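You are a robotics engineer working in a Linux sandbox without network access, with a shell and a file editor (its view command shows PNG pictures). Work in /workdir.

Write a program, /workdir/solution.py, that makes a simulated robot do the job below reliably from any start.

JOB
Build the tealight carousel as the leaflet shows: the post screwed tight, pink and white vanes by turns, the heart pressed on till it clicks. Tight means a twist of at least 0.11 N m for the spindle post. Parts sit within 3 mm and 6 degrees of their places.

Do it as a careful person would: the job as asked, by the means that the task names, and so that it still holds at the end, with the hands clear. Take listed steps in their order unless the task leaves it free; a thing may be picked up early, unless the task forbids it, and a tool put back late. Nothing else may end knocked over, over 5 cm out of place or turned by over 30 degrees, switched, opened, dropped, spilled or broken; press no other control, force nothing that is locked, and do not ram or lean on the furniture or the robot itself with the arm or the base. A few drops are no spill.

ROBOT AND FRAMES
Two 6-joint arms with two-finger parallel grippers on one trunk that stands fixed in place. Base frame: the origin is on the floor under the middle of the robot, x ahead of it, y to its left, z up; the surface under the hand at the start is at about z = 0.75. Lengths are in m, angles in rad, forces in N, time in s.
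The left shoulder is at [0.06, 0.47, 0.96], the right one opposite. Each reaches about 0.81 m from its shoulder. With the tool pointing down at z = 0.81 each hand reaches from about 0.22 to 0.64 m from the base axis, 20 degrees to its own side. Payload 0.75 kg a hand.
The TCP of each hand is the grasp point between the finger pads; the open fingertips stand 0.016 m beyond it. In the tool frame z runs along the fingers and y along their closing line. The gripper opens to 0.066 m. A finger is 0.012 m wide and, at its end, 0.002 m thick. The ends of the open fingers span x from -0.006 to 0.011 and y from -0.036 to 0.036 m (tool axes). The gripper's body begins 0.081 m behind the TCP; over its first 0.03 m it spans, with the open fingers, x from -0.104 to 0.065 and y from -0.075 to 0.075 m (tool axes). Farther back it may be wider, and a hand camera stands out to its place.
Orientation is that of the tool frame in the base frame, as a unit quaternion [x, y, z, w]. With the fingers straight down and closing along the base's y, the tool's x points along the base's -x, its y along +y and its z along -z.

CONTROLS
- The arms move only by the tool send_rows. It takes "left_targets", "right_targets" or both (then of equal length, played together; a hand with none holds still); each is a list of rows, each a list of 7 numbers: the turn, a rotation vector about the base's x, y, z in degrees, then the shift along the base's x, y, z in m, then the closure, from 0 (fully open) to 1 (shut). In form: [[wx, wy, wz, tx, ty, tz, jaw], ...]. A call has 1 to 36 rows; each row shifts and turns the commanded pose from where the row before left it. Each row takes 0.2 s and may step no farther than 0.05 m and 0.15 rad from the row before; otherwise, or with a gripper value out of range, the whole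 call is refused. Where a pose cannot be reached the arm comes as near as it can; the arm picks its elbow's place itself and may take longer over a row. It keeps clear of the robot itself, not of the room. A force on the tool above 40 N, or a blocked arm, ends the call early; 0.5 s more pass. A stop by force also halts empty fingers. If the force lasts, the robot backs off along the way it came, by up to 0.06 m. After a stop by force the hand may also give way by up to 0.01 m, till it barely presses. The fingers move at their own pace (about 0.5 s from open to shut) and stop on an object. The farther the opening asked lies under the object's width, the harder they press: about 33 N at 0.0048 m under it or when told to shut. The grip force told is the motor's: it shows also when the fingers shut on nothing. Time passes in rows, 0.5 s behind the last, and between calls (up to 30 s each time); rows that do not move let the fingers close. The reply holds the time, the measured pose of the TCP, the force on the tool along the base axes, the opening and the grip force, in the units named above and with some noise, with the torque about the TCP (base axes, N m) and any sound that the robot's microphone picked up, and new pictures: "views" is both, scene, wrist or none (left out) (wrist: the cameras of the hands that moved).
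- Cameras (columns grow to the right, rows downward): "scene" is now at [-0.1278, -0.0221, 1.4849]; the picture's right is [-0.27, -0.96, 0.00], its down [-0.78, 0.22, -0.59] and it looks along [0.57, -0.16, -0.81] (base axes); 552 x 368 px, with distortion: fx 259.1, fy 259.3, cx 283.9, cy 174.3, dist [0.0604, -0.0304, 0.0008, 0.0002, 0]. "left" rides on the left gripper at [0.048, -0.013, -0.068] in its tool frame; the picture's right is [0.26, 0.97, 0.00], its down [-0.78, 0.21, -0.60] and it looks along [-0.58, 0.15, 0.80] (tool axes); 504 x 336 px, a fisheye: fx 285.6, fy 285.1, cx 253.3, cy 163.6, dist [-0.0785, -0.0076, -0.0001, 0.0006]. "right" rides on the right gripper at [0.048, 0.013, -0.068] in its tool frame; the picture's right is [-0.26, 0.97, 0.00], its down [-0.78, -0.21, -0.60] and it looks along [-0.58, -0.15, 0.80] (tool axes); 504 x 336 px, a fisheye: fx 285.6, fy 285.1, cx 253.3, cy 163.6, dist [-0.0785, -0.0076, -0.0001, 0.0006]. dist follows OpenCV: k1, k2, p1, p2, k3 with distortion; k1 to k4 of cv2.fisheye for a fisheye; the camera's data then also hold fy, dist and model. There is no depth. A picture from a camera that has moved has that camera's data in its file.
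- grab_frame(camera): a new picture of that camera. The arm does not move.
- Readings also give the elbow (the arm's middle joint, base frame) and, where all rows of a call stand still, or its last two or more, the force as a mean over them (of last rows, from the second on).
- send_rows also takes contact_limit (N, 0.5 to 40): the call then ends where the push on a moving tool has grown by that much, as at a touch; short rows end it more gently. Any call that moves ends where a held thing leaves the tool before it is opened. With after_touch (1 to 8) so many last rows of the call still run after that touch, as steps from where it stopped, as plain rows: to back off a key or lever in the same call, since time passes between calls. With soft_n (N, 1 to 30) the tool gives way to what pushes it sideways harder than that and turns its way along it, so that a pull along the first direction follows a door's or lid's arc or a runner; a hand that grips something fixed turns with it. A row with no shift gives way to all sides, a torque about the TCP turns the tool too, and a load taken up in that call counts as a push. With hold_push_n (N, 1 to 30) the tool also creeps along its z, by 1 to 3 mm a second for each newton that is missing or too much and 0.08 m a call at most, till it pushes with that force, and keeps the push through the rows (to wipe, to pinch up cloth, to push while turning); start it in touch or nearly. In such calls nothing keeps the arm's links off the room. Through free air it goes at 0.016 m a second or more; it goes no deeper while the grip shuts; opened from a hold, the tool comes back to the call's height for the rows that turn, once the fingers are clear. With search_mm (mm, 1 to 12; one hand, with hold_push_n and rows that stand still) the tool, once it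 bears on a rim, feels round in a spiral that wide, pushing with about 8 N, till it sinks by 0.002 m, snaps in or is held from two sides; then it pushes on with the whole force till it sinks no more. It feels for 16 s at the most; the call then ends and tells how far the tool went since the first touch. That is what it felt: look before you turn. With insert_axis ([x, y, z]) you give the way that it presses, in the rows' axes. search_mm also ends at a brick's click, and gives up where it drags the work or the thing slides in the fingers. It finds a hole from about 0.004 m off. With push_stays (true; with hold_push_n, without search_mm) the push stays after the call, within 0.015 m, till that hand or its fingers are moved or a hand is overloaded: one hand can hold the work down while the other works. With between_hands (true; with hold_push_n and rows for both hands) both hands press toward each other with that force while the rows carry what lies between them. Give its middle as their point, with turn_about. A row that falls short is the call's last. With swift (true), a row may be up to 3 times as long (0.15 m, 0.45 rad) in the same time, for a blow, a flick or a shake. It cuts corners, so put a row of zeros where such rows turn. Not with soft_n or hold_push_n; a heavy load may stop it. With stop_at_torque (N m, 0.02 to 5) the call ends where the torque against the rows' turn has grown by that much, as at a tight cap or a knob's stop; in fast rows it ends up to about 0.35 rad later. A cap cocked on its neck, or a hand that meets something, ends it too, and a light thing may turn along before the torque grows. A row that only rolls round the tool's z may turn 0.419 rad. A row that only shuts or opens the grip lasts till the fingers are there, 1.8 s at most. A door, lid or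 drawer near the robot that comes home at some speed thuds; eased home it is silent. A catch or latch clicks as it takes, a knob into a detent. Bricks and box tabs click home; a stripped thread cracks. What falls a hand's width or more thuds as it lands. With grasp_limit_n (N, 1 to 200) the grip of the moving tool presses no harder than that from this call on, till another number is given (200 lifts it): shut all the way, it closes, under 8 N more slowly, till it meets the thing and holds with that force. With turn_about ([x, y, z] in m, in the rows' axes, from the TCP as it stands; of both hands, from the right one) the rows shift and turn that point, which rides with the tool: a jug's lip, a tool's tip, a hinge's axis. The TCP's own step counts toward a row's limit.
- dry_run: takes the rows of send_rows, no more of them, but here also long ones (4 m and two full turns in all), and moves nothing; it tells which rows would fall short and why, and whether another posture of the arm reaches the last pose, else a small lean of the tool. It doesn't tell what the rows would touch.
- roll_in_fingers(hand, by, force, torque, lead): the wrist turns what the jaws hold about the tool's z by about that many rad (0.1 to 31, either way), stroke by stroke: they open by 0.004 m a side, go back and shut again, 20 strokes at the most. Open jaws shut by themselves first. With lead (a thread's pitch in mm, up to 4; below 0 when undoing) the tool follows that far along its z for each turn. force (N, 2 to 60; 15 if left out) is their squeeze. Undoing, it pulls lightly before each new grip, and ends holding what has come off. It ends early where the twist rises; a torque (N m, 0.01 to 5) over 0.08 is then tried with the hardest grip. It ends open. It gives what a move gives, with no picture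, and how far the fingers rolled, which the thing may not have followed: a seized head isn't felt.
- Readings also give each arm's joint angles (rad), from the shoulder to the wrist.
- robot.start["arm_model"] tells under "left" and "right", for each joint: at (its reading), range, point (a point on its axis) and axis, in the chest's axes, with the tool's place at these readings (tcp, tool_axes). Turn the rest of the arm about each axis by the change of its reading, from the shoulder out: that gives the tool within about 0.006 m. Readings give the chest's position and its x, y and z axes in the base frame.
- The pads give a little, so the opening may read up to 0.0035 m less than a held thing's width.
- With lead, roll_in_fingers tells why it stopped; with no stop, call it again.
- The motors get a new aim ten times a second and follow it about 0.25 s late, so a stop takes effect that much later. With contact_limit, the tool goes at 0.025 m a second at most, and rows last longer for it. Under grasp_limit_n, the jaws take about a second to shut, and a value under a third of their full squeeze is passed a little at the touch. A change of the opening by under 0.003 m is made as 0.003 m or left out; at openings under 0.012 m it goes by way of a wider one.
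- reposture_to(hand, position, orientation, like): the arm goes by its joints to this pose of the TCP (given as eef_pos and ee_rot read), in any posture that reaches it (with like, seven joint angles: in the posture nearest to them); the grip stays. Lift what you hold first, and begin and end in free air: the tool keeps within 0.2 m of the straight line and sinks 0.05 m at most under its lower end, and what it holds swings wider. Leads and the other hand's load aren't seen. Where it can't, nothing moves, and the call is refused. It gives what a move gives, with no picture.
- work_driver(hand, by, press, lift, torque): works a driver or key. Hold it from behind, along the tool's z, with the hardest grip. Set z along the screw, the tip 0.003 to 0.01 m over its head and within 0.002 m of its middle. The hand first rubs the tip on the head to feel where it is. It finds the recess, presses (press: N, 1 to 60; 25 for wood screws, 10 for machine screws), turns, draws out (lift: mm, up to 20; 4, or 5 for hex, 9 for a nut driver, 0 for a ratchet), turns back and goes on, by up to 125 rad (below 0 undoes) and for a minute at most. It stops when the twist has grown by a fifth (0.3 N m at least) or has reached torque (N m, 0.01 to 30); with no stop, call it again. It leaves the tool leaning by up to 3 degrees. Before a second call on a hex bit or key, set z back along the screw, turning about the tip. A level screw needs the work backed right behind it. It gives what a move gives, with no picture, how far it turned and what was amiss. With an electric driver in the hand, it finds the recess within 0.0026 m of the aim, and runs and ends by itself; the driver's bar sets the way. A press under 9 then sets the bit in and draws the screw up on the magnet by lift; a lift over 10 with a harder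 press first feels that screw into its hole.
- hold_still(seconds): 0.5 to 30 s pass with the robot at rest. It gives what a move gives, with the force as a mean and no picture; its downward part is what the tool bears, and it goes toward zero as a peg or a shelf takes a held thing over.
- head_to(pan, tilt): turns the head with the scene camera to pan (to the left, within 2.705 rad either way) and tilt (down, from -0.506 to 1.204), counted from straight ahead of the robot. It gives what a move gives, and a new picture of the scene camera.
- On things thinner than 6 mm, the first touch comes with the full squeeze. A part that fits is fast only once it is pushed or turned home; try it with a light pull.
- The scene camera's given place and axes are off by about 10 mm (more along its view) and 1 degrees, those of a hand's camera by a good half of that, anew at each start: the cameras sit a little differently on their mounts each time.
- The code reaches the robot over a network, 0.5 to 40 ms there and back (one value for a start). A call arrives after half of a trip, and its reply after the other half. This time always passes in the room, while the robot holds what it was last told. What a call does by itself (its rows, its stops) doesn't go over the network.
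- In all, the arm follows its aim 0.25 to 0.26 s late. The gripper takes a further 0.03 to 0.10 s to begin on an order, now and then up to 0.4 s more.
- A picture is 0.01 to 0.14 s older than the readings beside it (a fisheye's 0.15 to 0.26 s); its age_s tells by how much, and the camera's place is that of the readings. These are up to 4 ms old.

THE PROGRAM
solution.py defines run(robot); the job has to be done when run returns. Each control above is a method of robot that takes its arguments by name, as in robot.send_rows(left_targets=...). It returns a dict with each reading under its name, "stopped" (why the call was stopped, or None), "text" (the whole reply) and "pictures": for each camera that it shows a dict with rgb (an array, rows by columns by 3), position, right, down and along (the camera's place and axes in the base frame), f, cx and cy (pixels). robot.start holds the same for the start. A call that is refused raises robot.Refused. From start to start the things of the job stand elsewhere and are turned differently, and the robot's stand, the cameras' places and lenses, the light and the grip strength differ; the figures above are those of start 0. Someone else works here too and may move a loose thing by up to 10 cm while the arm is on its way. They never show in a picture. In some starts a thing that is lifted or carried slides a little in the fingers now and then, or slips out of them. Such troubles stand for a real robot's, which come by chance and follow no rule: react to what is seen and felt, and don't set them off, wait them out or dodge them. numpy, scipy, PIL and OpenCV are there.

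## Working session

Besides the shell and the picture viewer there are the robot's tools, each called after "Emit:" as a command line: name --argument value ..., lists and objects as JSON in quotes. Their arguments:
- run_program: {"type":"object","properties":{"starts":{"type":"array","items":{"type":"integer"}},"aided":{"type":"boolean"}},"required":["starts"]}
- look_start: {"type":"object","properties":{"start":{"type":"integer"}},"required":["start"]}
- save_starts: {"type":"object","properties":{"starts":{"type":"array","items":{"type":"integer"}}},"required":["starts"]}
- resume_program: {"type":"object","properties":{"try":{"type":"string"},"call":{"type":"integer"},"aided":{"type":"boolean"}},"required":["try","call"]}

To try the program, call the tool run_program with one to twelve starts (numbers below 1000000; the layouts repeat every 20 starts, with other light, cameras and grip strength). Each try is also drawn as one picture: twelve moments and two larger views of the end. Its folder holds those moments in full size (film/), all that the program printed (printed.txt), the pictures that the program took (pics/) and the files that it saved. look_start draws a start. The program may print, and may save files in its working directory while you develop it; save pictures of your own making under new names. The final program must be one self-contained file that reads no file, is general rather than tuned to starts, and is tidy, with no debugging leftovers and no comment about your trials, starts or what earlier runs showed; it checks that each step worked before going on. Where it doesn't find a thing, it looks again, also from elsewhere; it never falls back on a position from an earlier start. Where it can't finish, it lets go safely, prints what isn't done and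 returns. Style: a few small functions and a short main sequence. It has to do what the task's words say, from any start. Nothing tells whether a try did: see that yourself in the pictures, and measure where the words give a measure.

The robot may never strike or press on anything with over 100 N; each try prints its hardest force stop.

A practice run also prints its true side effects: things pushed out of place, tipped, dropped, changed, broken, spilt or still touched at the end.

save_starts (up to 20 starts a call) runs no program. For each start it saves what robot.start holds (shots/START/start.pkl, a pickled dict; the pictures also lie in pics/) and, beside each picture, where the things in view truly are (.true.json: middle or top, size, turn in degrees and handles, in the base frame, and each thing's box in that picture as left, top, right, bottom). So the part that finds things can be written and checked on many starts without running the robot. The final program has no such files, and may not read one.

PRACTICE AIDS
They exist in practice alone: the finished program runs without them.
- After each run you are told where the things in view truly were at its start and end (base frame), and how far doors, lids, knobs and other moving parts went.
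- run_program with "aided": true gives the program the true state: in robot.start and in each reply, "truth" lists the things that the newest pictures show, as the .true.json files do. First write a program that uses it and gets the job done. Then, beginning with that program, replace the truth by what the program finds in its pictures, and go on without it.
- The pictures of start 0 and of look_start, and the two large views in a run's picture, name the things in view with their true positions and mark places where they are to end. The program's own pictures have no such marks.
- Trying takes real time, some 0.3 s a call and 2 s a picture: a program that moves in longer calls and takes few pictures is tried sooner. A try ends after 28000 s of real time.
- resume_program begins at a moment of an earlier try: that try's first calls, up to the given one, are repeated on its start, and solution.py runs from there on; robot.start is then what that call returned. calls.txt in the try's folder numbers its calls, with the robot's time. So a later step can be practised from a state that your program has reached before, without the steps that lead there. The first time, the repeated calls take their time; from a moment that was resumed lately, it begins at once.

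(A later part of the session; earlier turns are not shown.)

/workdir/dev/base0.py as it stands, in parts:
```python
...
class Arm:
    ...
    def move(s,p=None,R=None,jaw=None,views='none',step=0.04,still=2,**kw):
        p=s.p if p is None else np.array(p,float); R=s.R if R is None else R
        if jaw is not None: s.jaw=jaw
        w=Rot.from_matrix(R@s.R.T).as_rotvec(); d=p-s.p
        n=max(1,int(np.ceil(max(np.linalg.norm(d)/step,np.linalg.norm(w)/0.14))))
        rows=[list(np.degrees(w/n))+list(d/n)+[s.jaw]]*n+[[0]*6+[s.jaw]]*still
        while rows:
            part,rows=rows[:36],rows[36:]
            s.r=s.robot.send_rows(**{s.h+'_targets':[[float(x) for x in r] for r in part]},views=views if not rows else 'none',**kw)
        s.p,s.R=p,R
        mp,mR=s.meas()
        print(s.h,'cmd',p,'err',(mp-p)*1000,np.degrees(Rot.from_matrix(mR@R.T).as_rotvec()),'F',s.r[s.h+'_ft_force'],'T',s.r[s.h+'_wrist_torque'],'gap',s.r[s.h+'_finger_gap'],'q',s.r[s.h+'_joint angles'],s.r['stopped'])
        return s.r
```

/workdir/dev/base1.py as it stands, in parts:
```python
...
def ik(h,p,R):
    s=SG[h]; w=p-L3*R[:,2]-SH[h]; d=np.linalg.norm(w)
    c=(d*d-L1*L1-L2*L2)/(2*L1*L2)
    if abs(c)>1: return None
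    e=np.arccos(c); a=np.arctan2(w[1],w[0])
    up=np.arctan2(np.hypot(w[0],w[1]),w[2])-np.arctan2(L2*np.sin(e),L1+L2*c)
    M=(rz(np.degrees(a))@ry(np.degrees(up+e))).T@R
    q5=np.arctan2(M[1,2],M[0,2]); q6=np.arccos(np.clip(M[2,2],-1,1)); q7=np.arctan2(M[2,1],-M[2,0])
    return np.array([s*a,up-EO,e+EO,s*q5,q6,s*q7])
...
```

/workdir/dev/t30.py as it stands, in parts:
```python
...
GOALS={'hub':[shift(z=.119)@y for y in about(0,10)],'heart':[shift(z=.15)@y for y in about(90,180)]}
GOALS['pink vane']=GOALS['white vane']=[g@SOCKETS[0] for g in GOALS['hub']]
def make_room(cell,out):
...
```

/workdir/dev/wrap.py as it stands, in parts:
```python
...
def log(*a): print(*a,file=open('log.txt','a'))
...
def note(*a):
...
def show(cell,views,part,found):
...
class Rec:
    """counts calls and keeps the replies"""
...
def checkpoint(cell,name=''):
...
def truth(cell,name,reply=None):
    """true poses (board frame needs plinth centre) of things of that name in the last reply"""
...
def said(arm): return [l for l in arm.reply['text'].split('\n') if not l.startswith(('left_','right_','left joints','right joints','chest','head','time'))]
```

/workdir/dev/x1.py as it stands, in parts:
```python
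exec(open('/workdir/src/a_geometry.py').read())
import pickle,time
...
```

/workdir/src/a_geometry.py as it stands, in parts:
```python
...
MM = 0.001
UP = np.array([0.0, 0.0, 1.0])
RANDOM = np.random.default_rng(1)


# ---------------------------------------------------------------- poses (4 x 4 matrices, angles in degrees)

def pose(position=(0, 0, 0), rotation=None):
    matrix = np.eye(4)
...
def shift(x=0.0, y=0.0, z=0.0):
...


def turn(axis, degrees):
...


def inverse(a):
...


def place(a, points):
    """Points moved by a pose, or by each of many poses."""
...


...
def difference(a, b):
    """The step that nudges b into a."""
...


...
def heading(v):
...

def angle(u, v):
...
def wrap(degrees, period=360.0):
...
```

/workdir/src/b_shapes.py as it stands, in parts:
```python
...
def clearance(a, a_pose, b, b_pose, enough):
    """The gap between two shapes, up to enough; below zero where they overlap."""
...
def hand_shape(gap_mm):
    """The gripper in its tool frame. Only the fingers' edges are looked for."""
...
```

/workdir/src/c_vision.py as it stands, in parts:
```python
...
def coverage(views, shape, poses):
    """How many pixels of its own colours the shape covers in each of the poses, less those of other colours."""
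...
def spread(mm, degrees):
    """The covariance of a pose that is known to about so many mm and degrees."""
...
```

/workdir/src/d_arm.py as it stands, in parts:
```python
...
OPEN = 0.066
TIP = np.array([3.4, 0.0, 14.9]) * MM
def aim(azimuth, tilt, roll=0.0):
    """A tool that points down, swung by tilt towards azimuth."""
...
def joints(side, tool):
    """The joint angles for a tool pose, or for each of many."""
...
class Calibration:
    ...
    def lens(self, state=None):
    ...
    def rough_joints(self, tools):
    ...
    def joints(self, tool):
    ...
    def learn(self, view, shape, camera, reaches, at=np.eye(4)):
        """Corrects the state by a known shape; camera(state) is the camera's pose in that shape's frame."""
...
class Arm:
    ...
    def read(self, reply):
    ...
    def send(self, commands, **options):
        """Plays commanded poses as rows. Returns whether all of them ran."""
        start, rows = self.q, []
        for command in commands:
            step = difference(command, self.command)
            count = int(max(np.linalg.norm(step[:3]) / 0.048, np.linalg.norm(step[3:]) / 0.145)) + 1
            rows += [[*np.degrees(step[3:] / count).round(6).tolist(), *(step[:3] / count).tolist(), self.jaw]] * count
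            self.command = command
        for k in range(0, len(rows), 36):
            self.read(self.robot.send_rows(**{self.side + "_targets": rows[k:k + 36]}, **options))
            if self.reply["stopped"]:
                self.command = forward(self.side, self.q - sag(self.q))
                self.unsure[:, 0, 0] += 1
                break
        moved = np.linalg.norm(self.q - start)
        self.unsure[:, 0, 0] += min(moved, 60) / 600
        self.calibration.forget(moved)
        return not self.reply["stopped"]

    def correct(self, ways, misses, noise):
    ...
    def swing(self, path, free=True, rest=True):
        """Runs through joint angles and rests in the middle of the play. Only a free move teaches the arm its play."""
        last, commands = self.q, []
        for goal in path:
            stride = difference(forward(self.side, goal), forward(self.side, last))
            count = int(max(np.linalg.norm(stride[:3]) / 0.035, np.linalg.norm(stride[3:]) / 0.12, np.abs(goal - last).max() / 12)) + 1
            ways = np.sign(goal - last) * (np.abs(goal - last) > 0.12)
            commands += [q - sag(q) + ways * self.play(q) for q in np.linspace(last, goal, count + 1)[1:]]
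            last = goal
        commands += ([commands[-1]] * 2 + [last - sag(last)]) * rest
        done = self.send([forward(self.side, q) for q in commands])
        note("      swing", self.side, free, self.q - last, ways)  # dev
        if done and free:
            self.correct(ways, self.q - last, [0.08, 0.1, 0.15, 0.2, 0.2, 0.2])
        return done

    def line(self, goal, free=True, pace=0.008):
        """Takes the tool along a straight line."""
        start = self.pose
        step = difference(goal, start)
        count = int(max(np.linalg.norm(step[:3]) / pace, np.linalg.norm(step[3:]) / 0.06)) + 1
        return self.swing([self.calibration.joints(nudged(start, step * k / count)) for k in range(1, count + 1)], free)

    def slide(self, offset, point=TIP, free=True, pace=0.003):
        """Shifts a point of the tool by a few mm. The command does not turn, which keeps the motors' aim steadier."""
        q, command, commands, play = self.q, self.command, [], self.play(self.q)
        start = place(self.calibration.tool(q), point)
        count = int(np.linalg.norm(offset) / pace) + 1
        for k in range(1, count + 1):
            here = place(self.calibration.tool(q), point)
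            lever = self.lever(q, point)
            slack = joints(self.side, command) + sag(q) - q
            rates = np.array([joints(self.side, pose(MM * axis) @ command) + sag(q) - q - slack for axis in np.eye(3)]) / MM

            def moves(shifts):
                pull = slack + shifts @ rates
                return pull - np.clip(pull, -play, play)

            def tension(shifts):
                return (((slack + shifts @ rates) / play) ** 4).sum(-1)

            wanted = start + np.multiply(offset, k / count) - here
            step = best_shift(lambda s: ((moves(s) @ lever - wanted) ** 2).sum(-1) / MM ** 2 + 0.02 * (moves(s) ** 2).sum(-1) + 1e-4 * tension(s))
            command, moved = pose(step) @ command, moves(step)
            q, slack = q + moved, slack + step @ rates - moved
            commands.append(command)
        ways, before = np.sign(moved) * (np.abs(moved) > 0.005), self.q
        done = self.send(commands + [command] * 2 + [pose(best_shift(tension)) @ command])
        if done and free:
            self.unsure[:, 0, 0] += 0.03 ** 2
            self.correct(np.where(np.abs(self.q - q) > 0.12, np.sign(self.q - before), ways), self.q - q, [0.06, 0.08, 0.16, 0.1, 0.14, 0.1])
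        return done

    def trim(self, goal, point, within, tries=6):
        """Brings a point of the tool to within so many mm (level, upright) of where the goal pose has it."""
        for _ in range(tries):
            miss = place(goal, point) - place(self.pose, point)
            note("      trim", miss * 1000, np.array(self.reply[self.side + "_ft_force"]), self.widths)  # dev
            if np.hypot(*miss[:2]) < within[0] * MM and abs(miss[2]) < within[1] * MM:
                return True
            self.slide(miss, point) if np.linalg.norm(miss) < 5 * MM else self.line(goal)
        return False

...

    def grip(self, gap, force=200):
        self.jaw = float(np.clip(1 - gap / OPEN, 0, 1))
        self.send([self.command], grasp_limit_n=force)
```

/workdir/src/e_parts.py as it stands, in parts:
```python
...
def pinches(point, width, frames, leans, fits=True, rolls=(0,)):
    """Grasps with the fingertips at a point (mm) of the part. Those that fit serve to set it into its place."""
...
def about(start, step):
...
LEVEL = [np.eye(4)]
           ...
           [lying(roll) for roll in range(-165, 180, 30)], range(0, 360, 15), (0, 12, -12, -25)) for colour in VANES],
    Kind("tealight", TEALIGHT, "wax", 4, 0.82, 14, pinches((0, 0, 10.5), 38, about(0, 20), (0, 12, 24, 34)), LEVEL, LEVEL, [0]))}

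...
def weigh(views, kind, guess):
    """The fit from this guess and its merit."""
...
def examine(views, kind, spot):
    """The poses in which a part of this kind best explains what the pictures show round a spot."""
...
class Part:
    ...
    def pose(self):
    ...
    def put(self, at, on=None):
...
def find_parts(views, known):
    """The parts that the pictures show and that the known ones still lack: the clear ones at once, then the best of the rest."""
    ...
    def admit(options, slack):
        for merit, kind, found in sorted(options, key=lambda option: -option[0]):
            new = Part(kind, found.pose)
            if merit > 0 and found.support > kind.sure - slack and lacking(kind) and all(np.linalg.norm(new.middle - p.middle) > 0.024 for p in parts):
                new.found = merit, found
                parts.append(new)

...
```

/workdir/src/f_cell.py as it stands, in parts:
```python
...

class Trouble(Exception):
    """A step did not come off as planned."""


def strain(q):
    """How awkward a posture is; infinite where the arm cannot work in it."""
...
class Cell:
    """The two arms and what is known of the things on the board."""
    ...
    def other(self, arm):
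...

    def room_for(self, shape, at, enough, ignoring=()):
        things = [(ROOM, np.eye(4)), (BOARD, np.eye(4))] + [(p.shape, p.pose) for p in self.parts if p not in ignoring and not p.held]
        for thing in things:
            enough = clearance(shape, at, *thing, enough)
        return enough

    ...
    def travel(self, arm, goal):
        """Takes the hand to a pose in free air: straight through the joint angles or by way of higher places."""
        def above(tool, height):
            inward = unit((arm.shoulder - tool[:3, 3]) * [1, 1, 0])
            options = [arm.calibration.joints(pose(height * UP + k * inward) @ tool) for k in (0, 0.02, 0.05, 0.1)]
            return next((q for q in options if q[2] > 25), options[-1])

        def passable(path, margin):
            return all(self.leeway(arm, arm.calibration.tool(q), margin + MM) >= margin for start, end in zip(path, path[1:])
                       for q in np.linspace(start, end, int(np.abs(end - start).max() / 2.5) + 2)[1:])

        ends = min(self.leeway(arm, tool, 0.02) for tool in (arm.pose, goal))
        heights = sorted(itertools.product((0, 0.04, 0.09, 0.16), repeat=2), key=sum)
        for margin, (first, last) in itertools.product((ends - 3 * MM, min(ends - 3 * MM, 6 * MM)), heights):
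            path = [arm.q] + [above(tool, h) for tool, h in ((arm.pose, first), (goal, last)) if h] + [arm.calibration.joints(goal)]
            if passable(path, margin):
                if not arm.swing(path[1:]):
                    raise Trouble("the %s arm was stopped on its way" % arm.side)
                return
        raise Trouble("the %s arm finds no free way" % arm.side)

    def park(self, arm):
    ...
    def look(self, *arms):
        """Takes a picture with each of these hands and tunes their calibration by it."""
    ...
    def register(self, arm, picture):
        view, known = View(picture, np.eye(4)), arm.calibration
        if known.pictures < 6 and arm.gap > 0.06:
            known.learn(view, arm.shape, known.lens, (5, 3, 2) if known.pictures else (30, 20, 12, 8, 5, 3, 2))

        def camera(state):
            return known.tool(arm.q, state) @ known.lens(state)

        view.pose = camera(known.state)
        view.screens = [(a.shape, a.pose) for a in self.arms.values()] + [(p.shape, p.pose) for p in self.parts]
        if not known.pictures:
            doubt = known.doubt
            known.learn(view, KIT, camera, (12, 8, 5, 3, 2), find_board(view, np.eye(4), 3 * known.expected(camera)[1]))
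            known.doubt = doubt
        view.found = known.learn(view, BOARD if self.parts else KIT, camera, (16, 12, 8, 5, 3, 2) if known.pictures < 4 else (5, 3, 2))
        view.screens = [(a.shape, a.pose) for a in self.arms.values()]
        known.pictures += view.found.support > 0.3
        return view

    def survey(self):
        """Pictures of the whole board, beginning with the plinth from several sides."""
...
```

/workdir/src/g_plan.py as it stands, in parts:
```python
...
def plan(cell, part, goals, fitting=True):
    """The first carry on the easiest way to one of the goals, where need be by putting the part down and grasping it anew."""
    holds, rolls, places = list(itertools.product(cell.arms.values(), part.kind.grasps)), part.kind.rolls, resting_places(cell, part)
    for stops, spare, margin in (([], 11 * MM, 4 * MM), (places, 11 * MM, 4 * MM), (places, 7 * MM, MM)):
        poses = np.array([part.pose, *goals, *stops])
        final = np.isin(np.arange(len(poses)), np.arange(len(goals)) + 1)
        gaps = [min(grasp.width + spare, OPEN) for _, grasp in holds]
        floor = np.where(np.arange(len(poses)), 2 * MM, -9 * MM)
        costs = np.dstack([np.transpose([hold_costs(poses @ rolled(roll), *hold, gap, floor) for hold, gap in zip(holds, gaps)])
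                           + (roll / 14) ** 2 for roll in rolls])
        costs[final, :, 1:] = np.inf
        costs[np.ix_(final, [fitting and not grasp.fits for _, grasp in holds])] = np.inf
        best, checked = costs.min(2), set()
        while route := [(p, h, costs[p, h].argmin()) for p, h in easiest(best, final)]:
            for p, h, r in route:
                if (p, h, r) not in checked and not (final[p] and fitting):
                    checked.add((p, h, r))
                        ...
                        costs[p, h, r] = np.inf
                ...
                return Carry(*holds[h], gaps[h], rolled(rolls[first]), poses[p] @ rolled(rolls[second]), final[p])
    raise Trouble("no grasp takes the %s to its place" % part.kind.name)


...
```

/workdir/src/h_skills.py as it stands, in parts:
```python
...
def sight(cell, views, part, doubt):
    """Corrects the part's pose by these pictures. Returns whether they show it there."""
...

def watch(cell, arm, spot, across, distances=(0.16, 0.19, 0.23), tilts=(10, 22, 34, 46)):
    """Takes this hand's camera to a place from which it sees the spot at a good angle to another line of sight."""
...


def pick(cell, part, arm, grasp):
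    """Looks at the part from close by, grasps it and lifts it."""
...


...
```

```bash
cd /workdir && python - <<'E'
import re
def sub(fn,a,b,n=1):
    s=open(fn).read(); assert s.count(a)>=1,(fn,a); open(fn,'w').write(s.replace(a,b) if n==0 else s.replace(a,b,n))
sub('src/f_cell.py','''class Trouble(Exception):
    """A step did not come off as planned."""


''','')
sub('src/a_geometry.py','''RANDOM = np.random.default_rng(1)
''','''RANDOM = np.random.default_rng(1)


class Trouble(Exception):
    """A step did not come off as planned."""
''')
sub('src/f_cell.py','''                if not arm.swing(path[1:]):
                    raise Trouble("the %s arm was stopped on its way" % arm.side)
                return
''','''                return arm.swing(path[1:])
''')
d='src/d_arm.py'
sub(d,'"""Plays commanded poses as rows. Returns whether all of them ran."""','"""Plays commanded poses as rows."""')
sub(d,'''            if self.reply["stopped"]:
''','''            if self.reply["stopped"] or "hold_push_n" in options:
''')
sub(d,'''        return not self.reply["stopped"]
''','''        if self.reply["stopped"] and "hold_push_n" not in options:
            raise Trouble("the %s arm was %s" % (self.side, self.reply["stopped"]))
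''')
sub(d,'done = self.send([forward','self.send([forward')
sub(d,'if done and free:','if free:',0)
sub(d,'''[0.08, 0.1, 0.15, 0.2, 0.2, 0.2])
        return done
''','''[0.08, 0.1, 0.15, 0.2, 0.2, 0.2])
''')
sub(d,'        return self.swing([self.cal','        self.swing([self.cal')
sub(d,'done = self.send(commands','self.send(commands')
sub(d,'''[0.06, 0.08, 0.16, 0.1, 0.14, 0.1])
        return done
''','''[0.06, 0.08, 0.16, 0.1, 0.14, 0.1])
''')
sub(d,'''    def grip(self''','''    def sink(self, rows=3, **search):
        """Lets the tool creep down till it bears lightly on something."""
        self.send([self.command] * rows, hold_push_n=3, insert_axis=[0, 0, -1], **search)
        note("    sink", said(self)[:2], np.array(self.reply[self.side + "_ft_force"]))  # dev

    def grip(self''')
sub('src/e_parts.py','''                new.found = merit, found
''','''                new.found = merit, found  # dev
''')
sub('src/f_cell.py','''        view.found = known.learn(view, BOARD if self.parts else KIT, camera, (16, 12, 8, 5, 3, 2) if known.pictures < 4 else (5, 3, 2))
''','''        found = known.learn(view, BOARD if self.parts else KIT, camera, (16, 12, 8, 5, 3, 2) if known.pictures < 4 else (5, 3, 2))
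        view.found = found  # dev
''')
sub('src/f_cell.py','known.pictures += view.found.support','known.pictures += found.support')
sub('src/f_cell.py','''    def room_for(''','''    def loose(self, *names):
        return [part for part in self.parts if part.kind.name in names and part.on is None]

    def fitted(self, *names):
        return [part for part in self.parts if part.kind.name in names and isinstance(part.on, Part)]

    def room_for(''')
s=open('src/h_skills.py').read()
s=s[:s.index('def pick(')]+'''def pick(cell, part, carry):
    """Looks at the part from close by, grasps it and lifts it."""
    arm, hold = carry.arm, carry.roll @ carry.grasp.tool
    cell.park(cell.other(arm))
    arm.grip(OPEN)
    watch(cell, arm, part.middle, (part.pose @ hold)[:3, :3] @ [-0.42, 0, 0.9], tilts=(-20, -5, 10, 25))
    views = cell.look(arm)
    insist(cell, views, part, spread(3, 6))
    arm.grip(max(carry.gap, 0.04))
    cell.travel(arm, part.pose @ hold @ shift(z=-0.05))
    views += cell.look(arm)
    insist(cell, views[1:], part, spread(1, 2))
    insist(cell, views, part, spread(1.5, 4))
    tool = part.pose @ hold
    arm.grip(carry.gap)
    arm.line(tool @ shift(z=-0.012))
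    arm.trim(tool @ shift(z=-0.012), TIP, (1.5, 3))
    arm.line(tool)
    arm.trim(tool, TIP, (1.2, 1.0), 3)
    arm.grip(0, part.kind.force)
    note("gripped", part.kind.name, arm.side, arm.gap, carry.grasp.width, arm.reply[arm.side + "_gripper_force"], difference(arm.pose, tool) * 1000)  # dev
    if not -min(4 * MM, 0.7 * carry.grasp.width) < arm.gap - carry.grasp.width < 2.5 * MM:
        arm.grip(carry.gap)
        arm.line(tool @ shift(z=-0.05), free=False)
        raise Trouble("the fingers missed the %s" % part.kind.name)
    part.put(part.pose @ carry.roll, arm)
    arm.line(shift(z=0.05) @ arm.pose, free=False)
    insist(cell, cell.look(arm), part, spread(2, 3))


def let_go(part, on=None):
    arm = part.on
    part.put(part.pose, on)
    arm.grip(arm.gap + 10 * MM)
    arm.line(arm.pose @ shift(z=-0.045), free=False)


def lay_down(cell, part, at):
    """Puts the held part on the board and finds out how it has come to rest."""
    arm = part.on
    cell.travel(arm, shift(z=0.04) @ at @ inverse(part.at))
    sight(cell, cell.look(arm), part, spread(1.5, 3))
    tool = at @ inverse(part.at)
    arm.line(shift(z=0.005) @ tool)
    arm.trim(shift(z=MM) @ tool, TIP, (4, 0.8), 4)
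    note("  laying", difference(part.pose, at) * 1000, np.array(arm.reply[arm.side + "_ft_force"]))  # dev
    let_go(part)
    arm.grip(OPEN)
    views = cell.look(arm)
    watch(cell, arm, part.middle, views[0].pose[:3, 3] - part.middle, tilts=(-20, -5, 10, 25))
    views += cell.look(arm)
    found = max([weigh(views, part.kind, part.pose)] + examine(views, part.kind, part.middle[:2]), key=lambda option: option[0])[2]
    show(cell, views, part, found)  # dev
    part.put(found.pose)
    checkpoint(cell, "laid")  # dev


def prepare(cell, parts, goals, fitting=True):
    """One of the parts and the carry that takes it to a goal, once it has been put down and grasped anew as often as that needs."""
    for _ in range(7):
        part, carry = next(((part, carry) for part in parts if (carry := plan(cell, part, goals, fitting))), (None, None))
        if not carry:
            break
        note("plan", part.kind.name, carry.arm.side, carry.final, [g is carry.grasp for g in part.kind.grasps].index(True), "gap", carry.gap, "roll %d" % heading(carry.roll[1:, 1]), part.pose[:3, 3] * 1000, "%d" % heading(part.pose[2, [2, 1]]), carry.to[:3, 3] * 1000, "%d" % heading(carry.to[2, [2, 1]]))  # dev
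        if carry.final:
            return part, carry
        pick(cell, part, carry)
        lay_down(cell, part, carry.to)
        parts = [part]
    raise Trouble("no grasp takes a part to its place")


SLACK = {"plinth": spread((2, 2, 0.1), (0.05, 0.05, 2)), "post": spread((1.5, 1.5, 0.5), (0.3, 0.3, 0.1)), "hub": spread((1, 1, 0.5), (1.5, 1.5, 6))}


def measure(cell, part, base, goal):
    """How far the part is from a pose on the base, by the pictures of both hands."""
    views = cell.look(*cell.arms.values())
    insist(cell, views, base, SLACK[base.kind.name])
    screens = [(p.shape, p.pose) for p in cell.parts if p is not base]
    for view in views:
        view.pose = base.pose @ inverse(fit([view], base.shape, base.pose, spread(0.5, 0.1), (3, 2), screens).pose) @ view.pose
    insist(cell, views, part, spread(1.5, 3))
    note("  miss", difference(part.pose, base.pose @ goal) * [1000, 1000, 1000, 57.3, 57.3, 57.3])  # dev
    return difference(part.pose, base.pose @ goal)


def align(cell, part, base, goal):
    """Brings the held part to a pose on the base."""
    arm = part.on
    for _ in range(5):
        miss = measure(cell, part, base, goal)
        tool, askew = base.pose @ goal @ inverse(part.at), np.linalg.norm(miss[3:]) > np.radians(2)
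        if askew:
            arm.line(tool)
        arm.trim(tool, part.at[:3, 3], (0.6, 1.5))
        if np.linalg.norm(miss[:2]) < 1.5 * MM and not askew:
            return


def seated(miss):
    return np.linalg.norm(miss[:2]) < 2.5 * MM and miss[2] < 2 * MM and np.linalg.norm(miss[3:5]) < np.radians(6)


def insert(cell, part, base, goal, depth):
    """Takes the held part over its place on the base and lets it find the way in, which is so deep."""
    arm, wanted = part.on, base.pose @ goal
    cell.travel(arm, shift(z=depth + 0.03) @ wanted @ inverse(part.at))
    arm.line(shift(z=depth + 0.009) @ wanted @ inverse(part.at))
    mouth = wanted[:3, 3] + depth * UP * (base.kind.name != "hub")
    watch(cell, cell.other(arm), mouth, (arm.pose @ arm.calibration.lens())[:3, 3] - mouth)
    for _ in range(4):
        align(cell, part, base, shift(z=depth + 0.003) @ goal)
        checkpoint(cell, "aligned")  # dev
        arm.sink(search_mm=3)
        miss = measure(cell, part, base, goal)
        if seated(miss):
            return
        arm.line(shift(z=depth + 0.005 - miss[2]) @ arm.pose, free=False)
    raise Trouble("the %s does not go in" % part.kind.name)


def leave(cell, part, base, goal):
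    """Lets the part go and checks that it stays in its place."""
    let_go(part)
    if not seated(measure(cell, part, base, goal)):
        raise Trouble("the %s does not sit in its place" % part.kind.name)
    part.put(part.pose, base)
    note("DONE", part.kind.name, part.at[:3, 3] * 1000, truth(cell, part.kind.name), truth(cell, "plinth"))  # dev
    checkpoint(cell, part.kind.name)  # dev
'''
s=s.replace('''def watch(''','''def insist(cell, views, part, doubt):
    if not sight(cell, views, part, doubt):
        raise Trouble("the %s is not where it should be" % part.kind.name)


def watch(''')
open('src/h_skills.py','w').write(s)
sub('src/g_plan.py','''    raise Trouble("no grasp takes the %s to its place" % part.kind.name)
''','''    return None
''')
E
cat > src/i_steps.py <<'E'


# ---------------------------------------------------------------- the leaflet's steps

VANE_NAMES = ("pink vane", "white vane")
POST_SET, POST_HOME = shift(z=28.8 * MM), shift(z=21.5 * MM)
HUB_HOME, HEART_SET = shift(z=97.7 * MM), shift(z=131 * MM)


def vacant(base, seats, parts):
    return [seat for seat in seats if all(np.linalg.norm((base.pose @ seat - part.pose)[:3, 3]) > 0.01 for part in parts)]


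def fetch(cell, name, base, seats):
    """Picks up a part of this name so that it can go to one of the seats; returns the part and that seat."""
    part, carry = prepare(cell, cell.loose(name), [base.pose @ seat for seat in seats])
    pick(cell, part, carry)
    return part, inverse(base.pose) @ carry.to


def seat_tealight(cell):
    rings = vacant(cell.plinth, RINGS, cell.fitted("tealight"))
    tealight, seat = fetch(cell, "tealight", cell.plinth, [ring @ yaw for ring in rings for yaw in about(0, 20)])
    insert(cell, tealight, cell.plinth, seat, 6.4 * MM)
    leave(cell, tealight, cell.plinth, seat)


def stand_post(cell):
    post, seat = fetch(cell, "post", cell.plinth, [POST_SET @ yaw for yaw in about(0, 15)])
    insert(cell, post, cell.plinth, seat, 3.5 * MM)
    leave(cell, post, cell.plinth, seat)


def arc(arm, centre, hold, start, end):
    """The joint angles that take a hold round an upright axis."""
    azimuths = np.linspace(start, end, int(abs(end - start) / 6) + 2)[1:]
    return [arm.calibration.joints(pose(centre) @ turn("z", azimuth) @ hold) for azimuth in azimuths]


def window(arm, centre, hold):
    """The first and last azimuth at which the arm can keep a hold round an upright axis."""
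    azimuths = heading(centre - arm.shoulder) + np.arange(-60, 61, 5)
    fair = azimuths[strain(arm.calibration.rough_joints(np.array([pose(centre) @ turn("z", a) @ hold for a in azimuths]))) < 3]
    return (fair[0], fair[-1]) if len(fair) else (0, 0)


COLLAR = pinches((2, 0, 81), 24.2, LEVEL, [45])[0]


def twist(arm, centre):
    """The torque that the arm feels about an upright axis."""
    force, torque = (np.array(arm.reply[arm.side + key]) for key in ("_ft_force", "_wrist_torque"))
    return torque[2] + np.cross(arm.pose[:3, 3] - centre, force)[2]


def stroke(cell, arm, post, start, end, force, look):
    """Goes back with open fingers, looks if asked to, grips the post's collar and turns it. Returns the twist felt at the end."""
    arm.grip(COLLAR.width + 12 * MM)
    views = cell.look(arm) if look else []
    arm.swing(arc(arm, post.pose[:3, 3], COLLAR.tool, heading(arm.pose[:3, 2]), start))
    if look:
        views += cell.look(arm)
        insist(cell, views, cell.plinth, SLACK["plinth"])
        insist(cell, views, post, SLACK["post"])
    centre = post.pose[:3, 3]
    arm.trim(pose(centre) @ turn("z", start) @ COLLAR.tool, TIP, (1.2, 2), 2)
    if force:
        arm.grip(0, force)
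        if abs(arm.gap - COLLAR.width) > 3 * MM:
            raise Trouble("the fingers missed the post")
    arm.swing(arc(arm, centre, COLLAR.tool, start, end) + arc(arm, centre, COLLAR.tool, end, end) * 3, free=False, rest=False)
    note("  stroke", force, twist(arm, centre), post.at[:3, 3] * 1000, arm.gap, truth(cell, "post"), truth(cell, "plinth"))  # dev
    return twist(arm, centre)


def screw_post(cell):
    """Runs the post down with a light grip, then tightens it with one that slips well above the twist asked for."""
    post = cell.fitted("post")[0]
    arm = max(cell.arms.values(), key=lambda arm: np.ptp(window(arm, post.pose[:3, 3], COLLAR.tool)))
    end, start = window(arm, post.pose[:3, 3], COLLAR.tool)
    middle = (start + end) / 2
    cell.park(cell.other(arm))
    arm.grip(COLLAR.width + 12 * MM)
    tool = pose(post.pose[:3, 3]) @ turn("z", middle) @ COLLAR.tool
    cell.travel(arm, tool @ shift(z=-0.04))
    arm.line(tool)
    try:
        to_go = (post.at[2, 3] - POST_HOME[2, 3]) / (1.25 * MM) * 360
        for k in range(int(to_go / (start - end)) + 2):
            stroke(cell, arm, post, start, end, 7, k % 4 == 0)
        for _ in range(8):
            idle = stroke(cell, arm, post, middle + 15, middle - 15, 0, True)
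            if stroke(cell, arm, post, middle + 15, middle - 15, 17, False) - idle > 0.13 and post.at[2, 3] < POST_HOME[2, 3] + 1.5 * MM:
                return
            stroke(cell, arm, post, start, end, 7, False)
        raise Trouble("the post does not get tight")
    finally:
        arm.grip(COLLAR.width + 12 * MM)
        arm.line(arm.pose @ shift(z=-0.05))
        checkpoint(cell, "screwed")  # dev


def set_hub(cell):
    post = cell.fitted("post")[0]
    hub, seat = fetch(cell, "hub", post, [HUB_HOME @ yaw for yaw in about(0, 10)])
    insert(cell, hub, post, seat, 40 * MM)
    leave(cell, hub, post, seat)


PUSHER = pose([-0.07, 0, 0.008]) @ aim(0, 45) @ pose(-TIP)


def spin(cell, hub, degrees):
    """Turns the rotor by up to so many degrees, by pushing one of its vanes with the shut fingertips."""
    way, centre, options = np.sign(degrees), hub.pose[:3, 3], []
    for arm, vane in itertools.product(cell.arms.values(), cell.fitted(*VANE_NAMES)):
        first, last = window(arm, centre, PUSHER)
        start = wrap(heading(-vane.pose[:3, 0]) - 30 * way)
        if first - 5 <= start <= last + 5:
            options.append((min(abs(degrees) + 12, way * ((last if way > 0 else first) - start)), arm, start))
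    reach, arm, start = max(options, key=lambda option: option[0], default=(0, None, 0))
    if reach < 15:
        raise Trouble("no vane is in reach to turn the rotor by")
    cell.park(cell.other(arm))
    arm.grip(0)
    tool, end = pose(centre) @ turn("z", start) @ PUSHER, start + way * reach
    cell.travel(arm, tool @ shift(z=-0.055))
    arm.line(tool)
    arm.swing([q for q in arc(arm, centre, PUSHER, start, end) for _ in range(2)] + arc(arm, centre, PUSHER, end, end - 10 * way))
    hub.put(pose(centre) @ turn("z", way * (reach - 12)) @ pose(-centre) @ hub.pose, hub.on)
    arm.line(arm.pose @ shift(z=-0.055))
    arm.grip(OPEN)
    note("spun", arm.side, degrees, start, reach, heading(hub.pose[:3, 0]))  # dev
    find_rotor(cell, arm, hub)
    note("spun to", heading(hub.pose[:3, 0]), truth(cell, "hub"))  # dev
    checkpoint(cell, "spun")  # dev


def find_rotor(cell, arm, hub):
    """Finds out how the rotor stands, by its vanes first and then by the hub."""
    watch(cell, arm, hub.middle, [1, 0, 0], distances=(0.2, 0.24))
    views = cell.look(arm)
    yaws = np.array(about(0, 3))
    scores = sum(coverage(views, vane.shape, hub.pose @ yaws @ vane.at) for vane in cell.fitted(*VANE_NAMES))
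    hub.at = hub.at @ yaws[np.argmax(scores)]
    insist(cell, views, hub, SLACK["hub"])


def fit_vane(cell, name):
    """Pink vanes go into every other hole. The rotor is turned till such a hole is on the side of the hand."""
    hub, vanes = cell.fitted("hub")[0], cell.fitted(*VANE_NAMES)
    holes = vacant(hub, SOCKETS, vanes)
    if vanes and name == "pink vane":
        holes = [hole for hole in holes if abs(angle(hole[:3, 0], vanes[0].at[:3, 0]) - 120) < 30]
    vane, carry = prepare(cell, cell.loose(name), [hub.pose @ yaw @ SOCKETS[0] for yaw in about(0, 10)])
    for _ in range(6):
        turns = [wrap(heading(carry.to[:3, 0]) - heading((hub.pose @ hole)[:3, 0])) for hole in holes]
        hole = holes[np.argmin(np.abs(turns))]
        if not vanes or strain(carry.arm.calibration.joints(hub.pose @ hole @ carry.grasp.tool)) < 2:
            break
        spin(cell, hub, min(turns, key=abs))
    pick(cell, vane, carry)
    insert(cell, vane, hub, hole, 13 * MM)
    leave(cell, vane, hub, hole)
E
cat > solution.py <<'E'
exec(open('/workdir/dev/wrap.py').read())
import traceback
def run(robot):
    cell=Cell(Rec(robot)); views=cell.survey(); cell.parts=[cell.plinth]+find_parts(views,[cell.plinth]); note('found',len(cell.parts)); checkpoint(cell,'survey')
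    try:
        for k in range(4): seat_tealight(cell)
        stand_post(cell); screw_post(cell); set_hub(cell)
        for n in VANE_NAMES:
            for k in range(3): fit_vane(cell,n)
    except Exception: log(traceback.format_exc()); print(traceback.format_exc()[-200:])
    checkpoint(cell,'end')
E
python -c "
exec(open('dev/wrap.py').read())
v=VANES['pink']
for way in (1,-1):
  for a in range(30,0,-2):
    T=turn('z',180-a*way)@PUSHER
    print(way,a,round(clearance(hand_shape(0),T,v,SOCKETS[0],.05)*1000,1),end=' | ')
  print()
"
```

```text
1 30 10.8 | 1 28 9.2 | 1 26 7.5 | 1 24 6.0 | 1 22 3.9 | 1 20 1.8 | 1 18 -0.5 | 1 16 -2.9 | 1 14 -2.0 | 1 12 -1.2 | 1 10 -2.7 | 1 8 -3.4 | 1 6 -4.5 | 1 4 -5.6 | 1 2 -5.7 | 
-1 30 9.4 | -1 28 7.4 | -1 26 5.4 | -1 24 3.2 | -1 22 0.3 | -1 20 -2.7 | -1 18 -5.6 | -1 16 -6.1 | -1 14 -6.2 | -1 12 -6.5 | -1 10 -6.1 | -1 8 -6.1 | -1 6 -5.8 | -1 4 -5.8 | -1 2 -6.0 | 
```

```bash
cd /workdir && python - <<'E'
s=open('src/h_skills.py').read()
s=s.replace('''    let_go(part)
    if not seated(measure(cell, part, base, goal)):
        raise Trouble("the %s does not sit in its place" % part.kind.name)
    part.put(part.pose, base)
''','''    let_go(part, base)
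    if not seated(measure(cell, part, base, goal)):
        part.put(part.pose)
        raise Trouble("the %s does not sit in its place" % part.kind.name)
''')
open('src/h_skills.py','w').write(s)
s=open('src/i_steps.py').read()
s=s.replace('abs(degrees) + 12','abs(degrees) + 10').replace('(reach - 12)','(reach - 10)')
open('src/i_steps.py','w').write(s)
E
python -c "exec(open('solution.py').read())"
```

```text
(no output)
```

Emit:
run_program --starts '[40,43,46,47]' --aided true

```text
start 40: the program ran to its end; ended at 120 s after 60 calls; force stops 0; side effects: carousel light is still touched; picture: runs/025_start40/film.png
truly, at the start (base frame, m): pink tealight middle [0.386, 0.081, 0.77], turned -117.0 degrees; pink tealight middle [0.346, -0.031, 0.77], turned -105.0 degrees; pink tealight middle [0.318, -0.108, 0.77], turned -34.0 degrees; pink tealight middle [0.305, -0.192, 0.77], turned 0.0 degrees; rotor hub middle [0.543, -0.379, 0.768], turned -10.0 degrees; pink vane middle [0.459, -0.179, 0.77], turned -10.0 degrees; white vane middle [0.552, 0.16, 0.77], turned 55.0 degrees; pink vane middle [0.456, 0.167, 0.78], turned 0.0 degrees; white vane middle [0.515, -0.29, 0.77], turned 7.0 degrees; pink vane middle [0.449, -0.438, 0.766], turned -162.0 degrees; white vane middle [0.501, 0.248, 0.77], turned 149.0 degrees; spindle post middle [0.58, 0.085, 0.828], turned -90.0 degrees; heart finial middle [0.378, -0.389, 0.767], turned -99.0 degrees; carousel kit board middle [0.47, -0.065, 0.764], turned -90.0 degrees; carousel plinth middle [0.49, -0.065, 0.775], turned -90.0 degrees
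truly, at the end (base frame, m): pink tealight middle [0.386, 0.081, 0.77], turned -117.0 degrees; pink tealight middle [0.346, -0.031, 0.77], turned -105.0 degrees; pink tealight middle [0.453, -0.103, 0.796], turned -38.0 degrees; pink tealight middle [0.305, -0.192, 0.77], turned 0.0 degrees; rotor hub middle [0.543, -0.379, 0.768], turned -10.0 degrees; pink vane middle [0.459, -0.179, 0.77], turned -10.0 degrees; white vane middle [0.552, 0.16, 0.77], turned 55.0 degrees; pink vane middle [0.456, 0.167, 0.78], turned 0.0 degrees; white vane middle [0.515, -0.29, 0.77], turned 7.0 degrees; pink vane middle [0.449, -0.438, 0.766], turned -162.0 degrees; white vane middle [0.501, 0.248, 0.77], turned 149.0 degrees; spindle post middle [0.58, 0.085, 0.828], turned -90.0 degrees; heart finial middle [0.378, -0.389, 0.767], turned -99.0 degrees; carousel plinth middle [0.49, -0.065, 0.775], turned -90.0 degrees; carousel kit board middle [0.47, -0.065, 0.764], turned -90.0 degrees; carousel leaflet middle [0.789, -0.062, 0.883], turned -93.0 degrees
^^^^^^^^^^^^^^^
  File "/workdir/src/h_skills.py", line 18, in insist
    raise Trouble("the %s is not where it should be" % part.kind.name)
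<run_path>.Trouble: the tealight is not where it should be

start 43: the program ran to its end; ended at 176 s after 82 calls; force stops 1, the hardest at 40 N; side effects: carousel light is still touched; picture: runs/025_start43/film.png
truly, at the start (base frame, m): pink tealight middle [0.357, 0.12, 0.77], turned 18.0 degrees; pink tealight middle [0.402, 0.058, 0.77], turned 22.0 degrees; pink tealight middle [0.341, -0.093, 0.768], turned 79.0 degrees; pink tealight middle [0.351, -0.152, 0.77], turned -109.0 degrees; rotor hub middle [0.605, -0.346, 0.768], turned -105.0 degrees; pink vane middle [0.573, -0.143, 0.77], turned -33.0 degrees; white vane middle [0.552, 0.143, 0.77], turned -26.0 degrees; pink vane middle [0.513, 0.235, 0.77], turned -36.0 degrees; white vane middle [0.506, -0.247, 0.78], turned 0.0 degrees; pink vane middle [0.488, -0.367, 0.77], turned -168.0 degrees; white vane middle [0.603, 0.29, 0.77], turned -94.0 degrees; spindle post middle [0.63, 0.135, 0.828], turned -90.0 degrees; heart finial middle [0.428, -0.183, 0.767], turned 176.0 degrees; carousel kit board middle [0.52, -0.015, 0.764], turned -90.0 degrees; carousel plinth middle [0.54, -0.015, 0.775], turned -90.0 degrees
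truly, at the end (base frame, m): pink tealight middle [0.577, -0.055, 0.829], turned -17.0 degrees; pink tealight middle [0.402, 0.058, 0.77], turned 22.0 degrees; pink tealight middle [0.341, -0.093, 0.767], turned 80.0 degrees; pink tealight middle [0.351, -0.152, 0.77], turned -108.0 degrees; rotor hub middle [0.605, -0.346, 0.768], turned -105.0 degrees; pink vane middle [0.573, -0.143, 0.77], turned -33.0 degrees; white vane middle [0.552, 0.143, 0.77], turned -26.0 degrees; pink vane middle [0.513, 0.235, 0.77], turned -36.0 degrees; white vane middle [0.506, -0.247, 0.78], turned 0.0 degrees; white vane middle [0.603, 0.29, 0.77], turned -94.0 degrees; spindle post middle [0.63, 0.135, 0.828], turned -90.0 degrees; heart finial middle [0.428, -0.183, 0.767], turned 176.0 degrees; carousel plinth middle [0.538, -0.017, 0.775], turned -92.0 degrees; carousel kit board middle [0.52, -0.015, 0.764], turned -90.0 degrees; carousel leaflet middle [0.832, 0.028, 0.883], turned -92.0 degrees

<run_path>.Trouble: the right arm was stopped in row 6 (right hand): the force on the tool passed its limit at 40 N (the readings are from after the stop); the commanded pose is now the measured one

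start 46: the program ran to its end; ended at 172 s after 85 calls; force stops 0; side effects: carousel light is still touched; picture: runs/025_start46/film.png
truly, at the start (base frame, m): pink tealight middle [0.36, 0.165, 0.77], turned -49.0 degrees; pink tealight middle [0.33, 0.075, 0.77], turned 123.0 degrees; pink tealight middle [0.329, 0.008, 0.77], turned 30.0 degrees; pink tealight middle [0.359, -0.069, 0.77], turned 23.0 degrees; rotor hub middle [0.58, -0.301, 0.768], turned -13.0 degrees; pink vane middle [0.47, -0.103, 0.77], turned -172.0 degrees; white vane middle [0.402, 0.233, 0.77], turned 8.0 degrees; pink vane middle [0.551, 0.309, 0.77], turned 85.0 degrees; white vane middle [0.456, -0.197, 0.78], turned 0.0 degrees; pink vane middle [0.481, -0.291, 0.77], turned 86.0 degrees; white vane middle [0.468, 0.36, 0.77], turned -48.0 degrees; spindle post middle [0.58, 0.185, 0.828], turned -90.0 degrees; heart finial middle [0.623, 0.11, 0.767], turned 38.0 degrees; carousel plinth middle [0.49, 0.035, 0.775], turned -90.0 degrees; carousel kit board middle [0.47, 0.035, 0.764], turned -90.0 degrees
truly, at the end (base frame, m): pink tealight middle [0.36, 0.165, 0.77], turned -49.0 degrees; pink tealight middle [0.33, 0.075, 0.77], turned 123.0 degrees; pink tealight middle [0.45, 0.077, 0.793], turned 32.0 degrees; pink tealight middle [0.359, -0.069, 0.77], turned 23.0 degrees; rotor hub middle [0.58, -0.301, 0.768], turned -13.0 degrees; pink vane middle [0.47, -0.103, 0.77], turned -172.0 degrees; white vane middle [0.402, 0.233, 0.77], turned 8.0 degrees; pink vane middle [0.551, 0.309, 0.77], turned 85.0 degrees; white vane middle [0.456, -0.197, 0.78], turned 0.0 degrees; pink vane middle [0.481, -0.291, 0.77], turned 86.0 degrees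; white vane middle [0.468, 0.36, 0.77], turned -48.0 degrees; spindle post middle [0.58, 0.185, 0.828], turned -90.0 degrees; heart finial middle [0.623, 0.11, 0.767], turned 38.0 degrees; carousel plinth middle [0.487, 0.039, 0.775], turned -90.0 degrees; carousel kit board middle [0.47, 0.035, 0.764], turned -90.0 degrees; carousel leaflet middle [0.775, 0.021, 0.883], turned -94.0 degrees
^^^^^^^^^^^^^^^
  File "/workdir/src/h_skills.py", line 18, in insist
    raise Trouble("the %s is not where it should be" % part.kind.name)
<run_path>.Trouble: the tealight is not where it should be

start 47: the program ran to its end; ended at 159 s after 76 calls; force stops 0; side effects: carousel light is still touched; picture: runs/025_start47/film.png
truly, at the start (base frame, m): pink tealight middle [0.418, 0.132, 0.77], turned -114.0 degrees; pink tealight middle [0.416, 0.004, 0.77], turned -76.0 degrees; pink tealight middle [0.394, -0.097, 0.77], turned 113.0 degrees; pink tealight middle [0.415, -0.176, 0.77], turned -60.0 degrees; rotor hub middle [0.64, -0.189, 0.768], turned -146.0 degrees; pink vane middle [0.506, -0.185, 0.78], turned 0.0 degrees; white vane middle [0.501, 0.108, 0.77], turned -173.0 degrees; pink vane middle [0.506, 0.217, 0.78], turned 0.0 degrees; white vane middle [0.506, -0.247, 0.78], turned 0.0 degrees; pink vane middle [0.546, -0.368, 0.764], turned -114.0 degrees; white vane middle [0.555, 0.342, 0.764], turned 117.0 degrees; spindle post middle [0.63, 0.135, 0.828], turned -90.0 degrees; heart finial middle [0.425, -0.264, 0.767], turned 114.0 degrees; carousel kit board middle [0.52, -0.015, 0.764], turned -90.0 degrees; carousel plinth middle [0.54, -0.015, 0.775], turned -90.0 degrees
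truly, at the end (base frame, m): pink tealight middle [0.418, 0.132, 0.77], turned -114.0 degrees; pink tealight middle [0.501, 0.024, 0.79], turned -58.0 degrees; pink tealight middle [0.394, -0.097, 0.77], turned 113.0 degrees; pink tealight middle [0.415, -0.176, 0.77], turned -60.0 degrees; rotor hub middle [0.64, -0.189, 0.768], turned -146.0 degrees; pink vane middle [0.506, -0.185, 0.78], turned 0.0 degrees; white vane middle [0.501, 0.108, 0.77], turned -173.0 degrees; pink vane middle [0.506, 0.217, 0.78], turned 0.0 degrees; white vane middle [0.506, -0.247, 0.78], turned 0.0 degrees; pink vane middle [0.546, -0.369, 0.764], turned -114.0 degrees; white vane middle [0.555, 0.342, 0.764], turned 117.0 degrees; spindle post middle [0.63, 0.135, 0.828], turned -90.0 degrees; heart finial middle [0.425, -0.264, 0.767], turned 114.0 degrees; carousel kit board middle [0.52, -0.015, 0.764], turned -90.0 degrees; carousel plinth middle [0.54, -0.015, 0.775], turned -90.0 degrees; carousel leaflet middle [0.818, -0.041, 0.883], turned -86.0 degrees
^^^^^^^^^^^^^^^
  File "/workdir/src/h_skills.py", line 18, in insist
    raise Trouble("the %s is not where it should be" % part.kind.name)
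<run_path>.Trouble: the tealight is not where it should be
```

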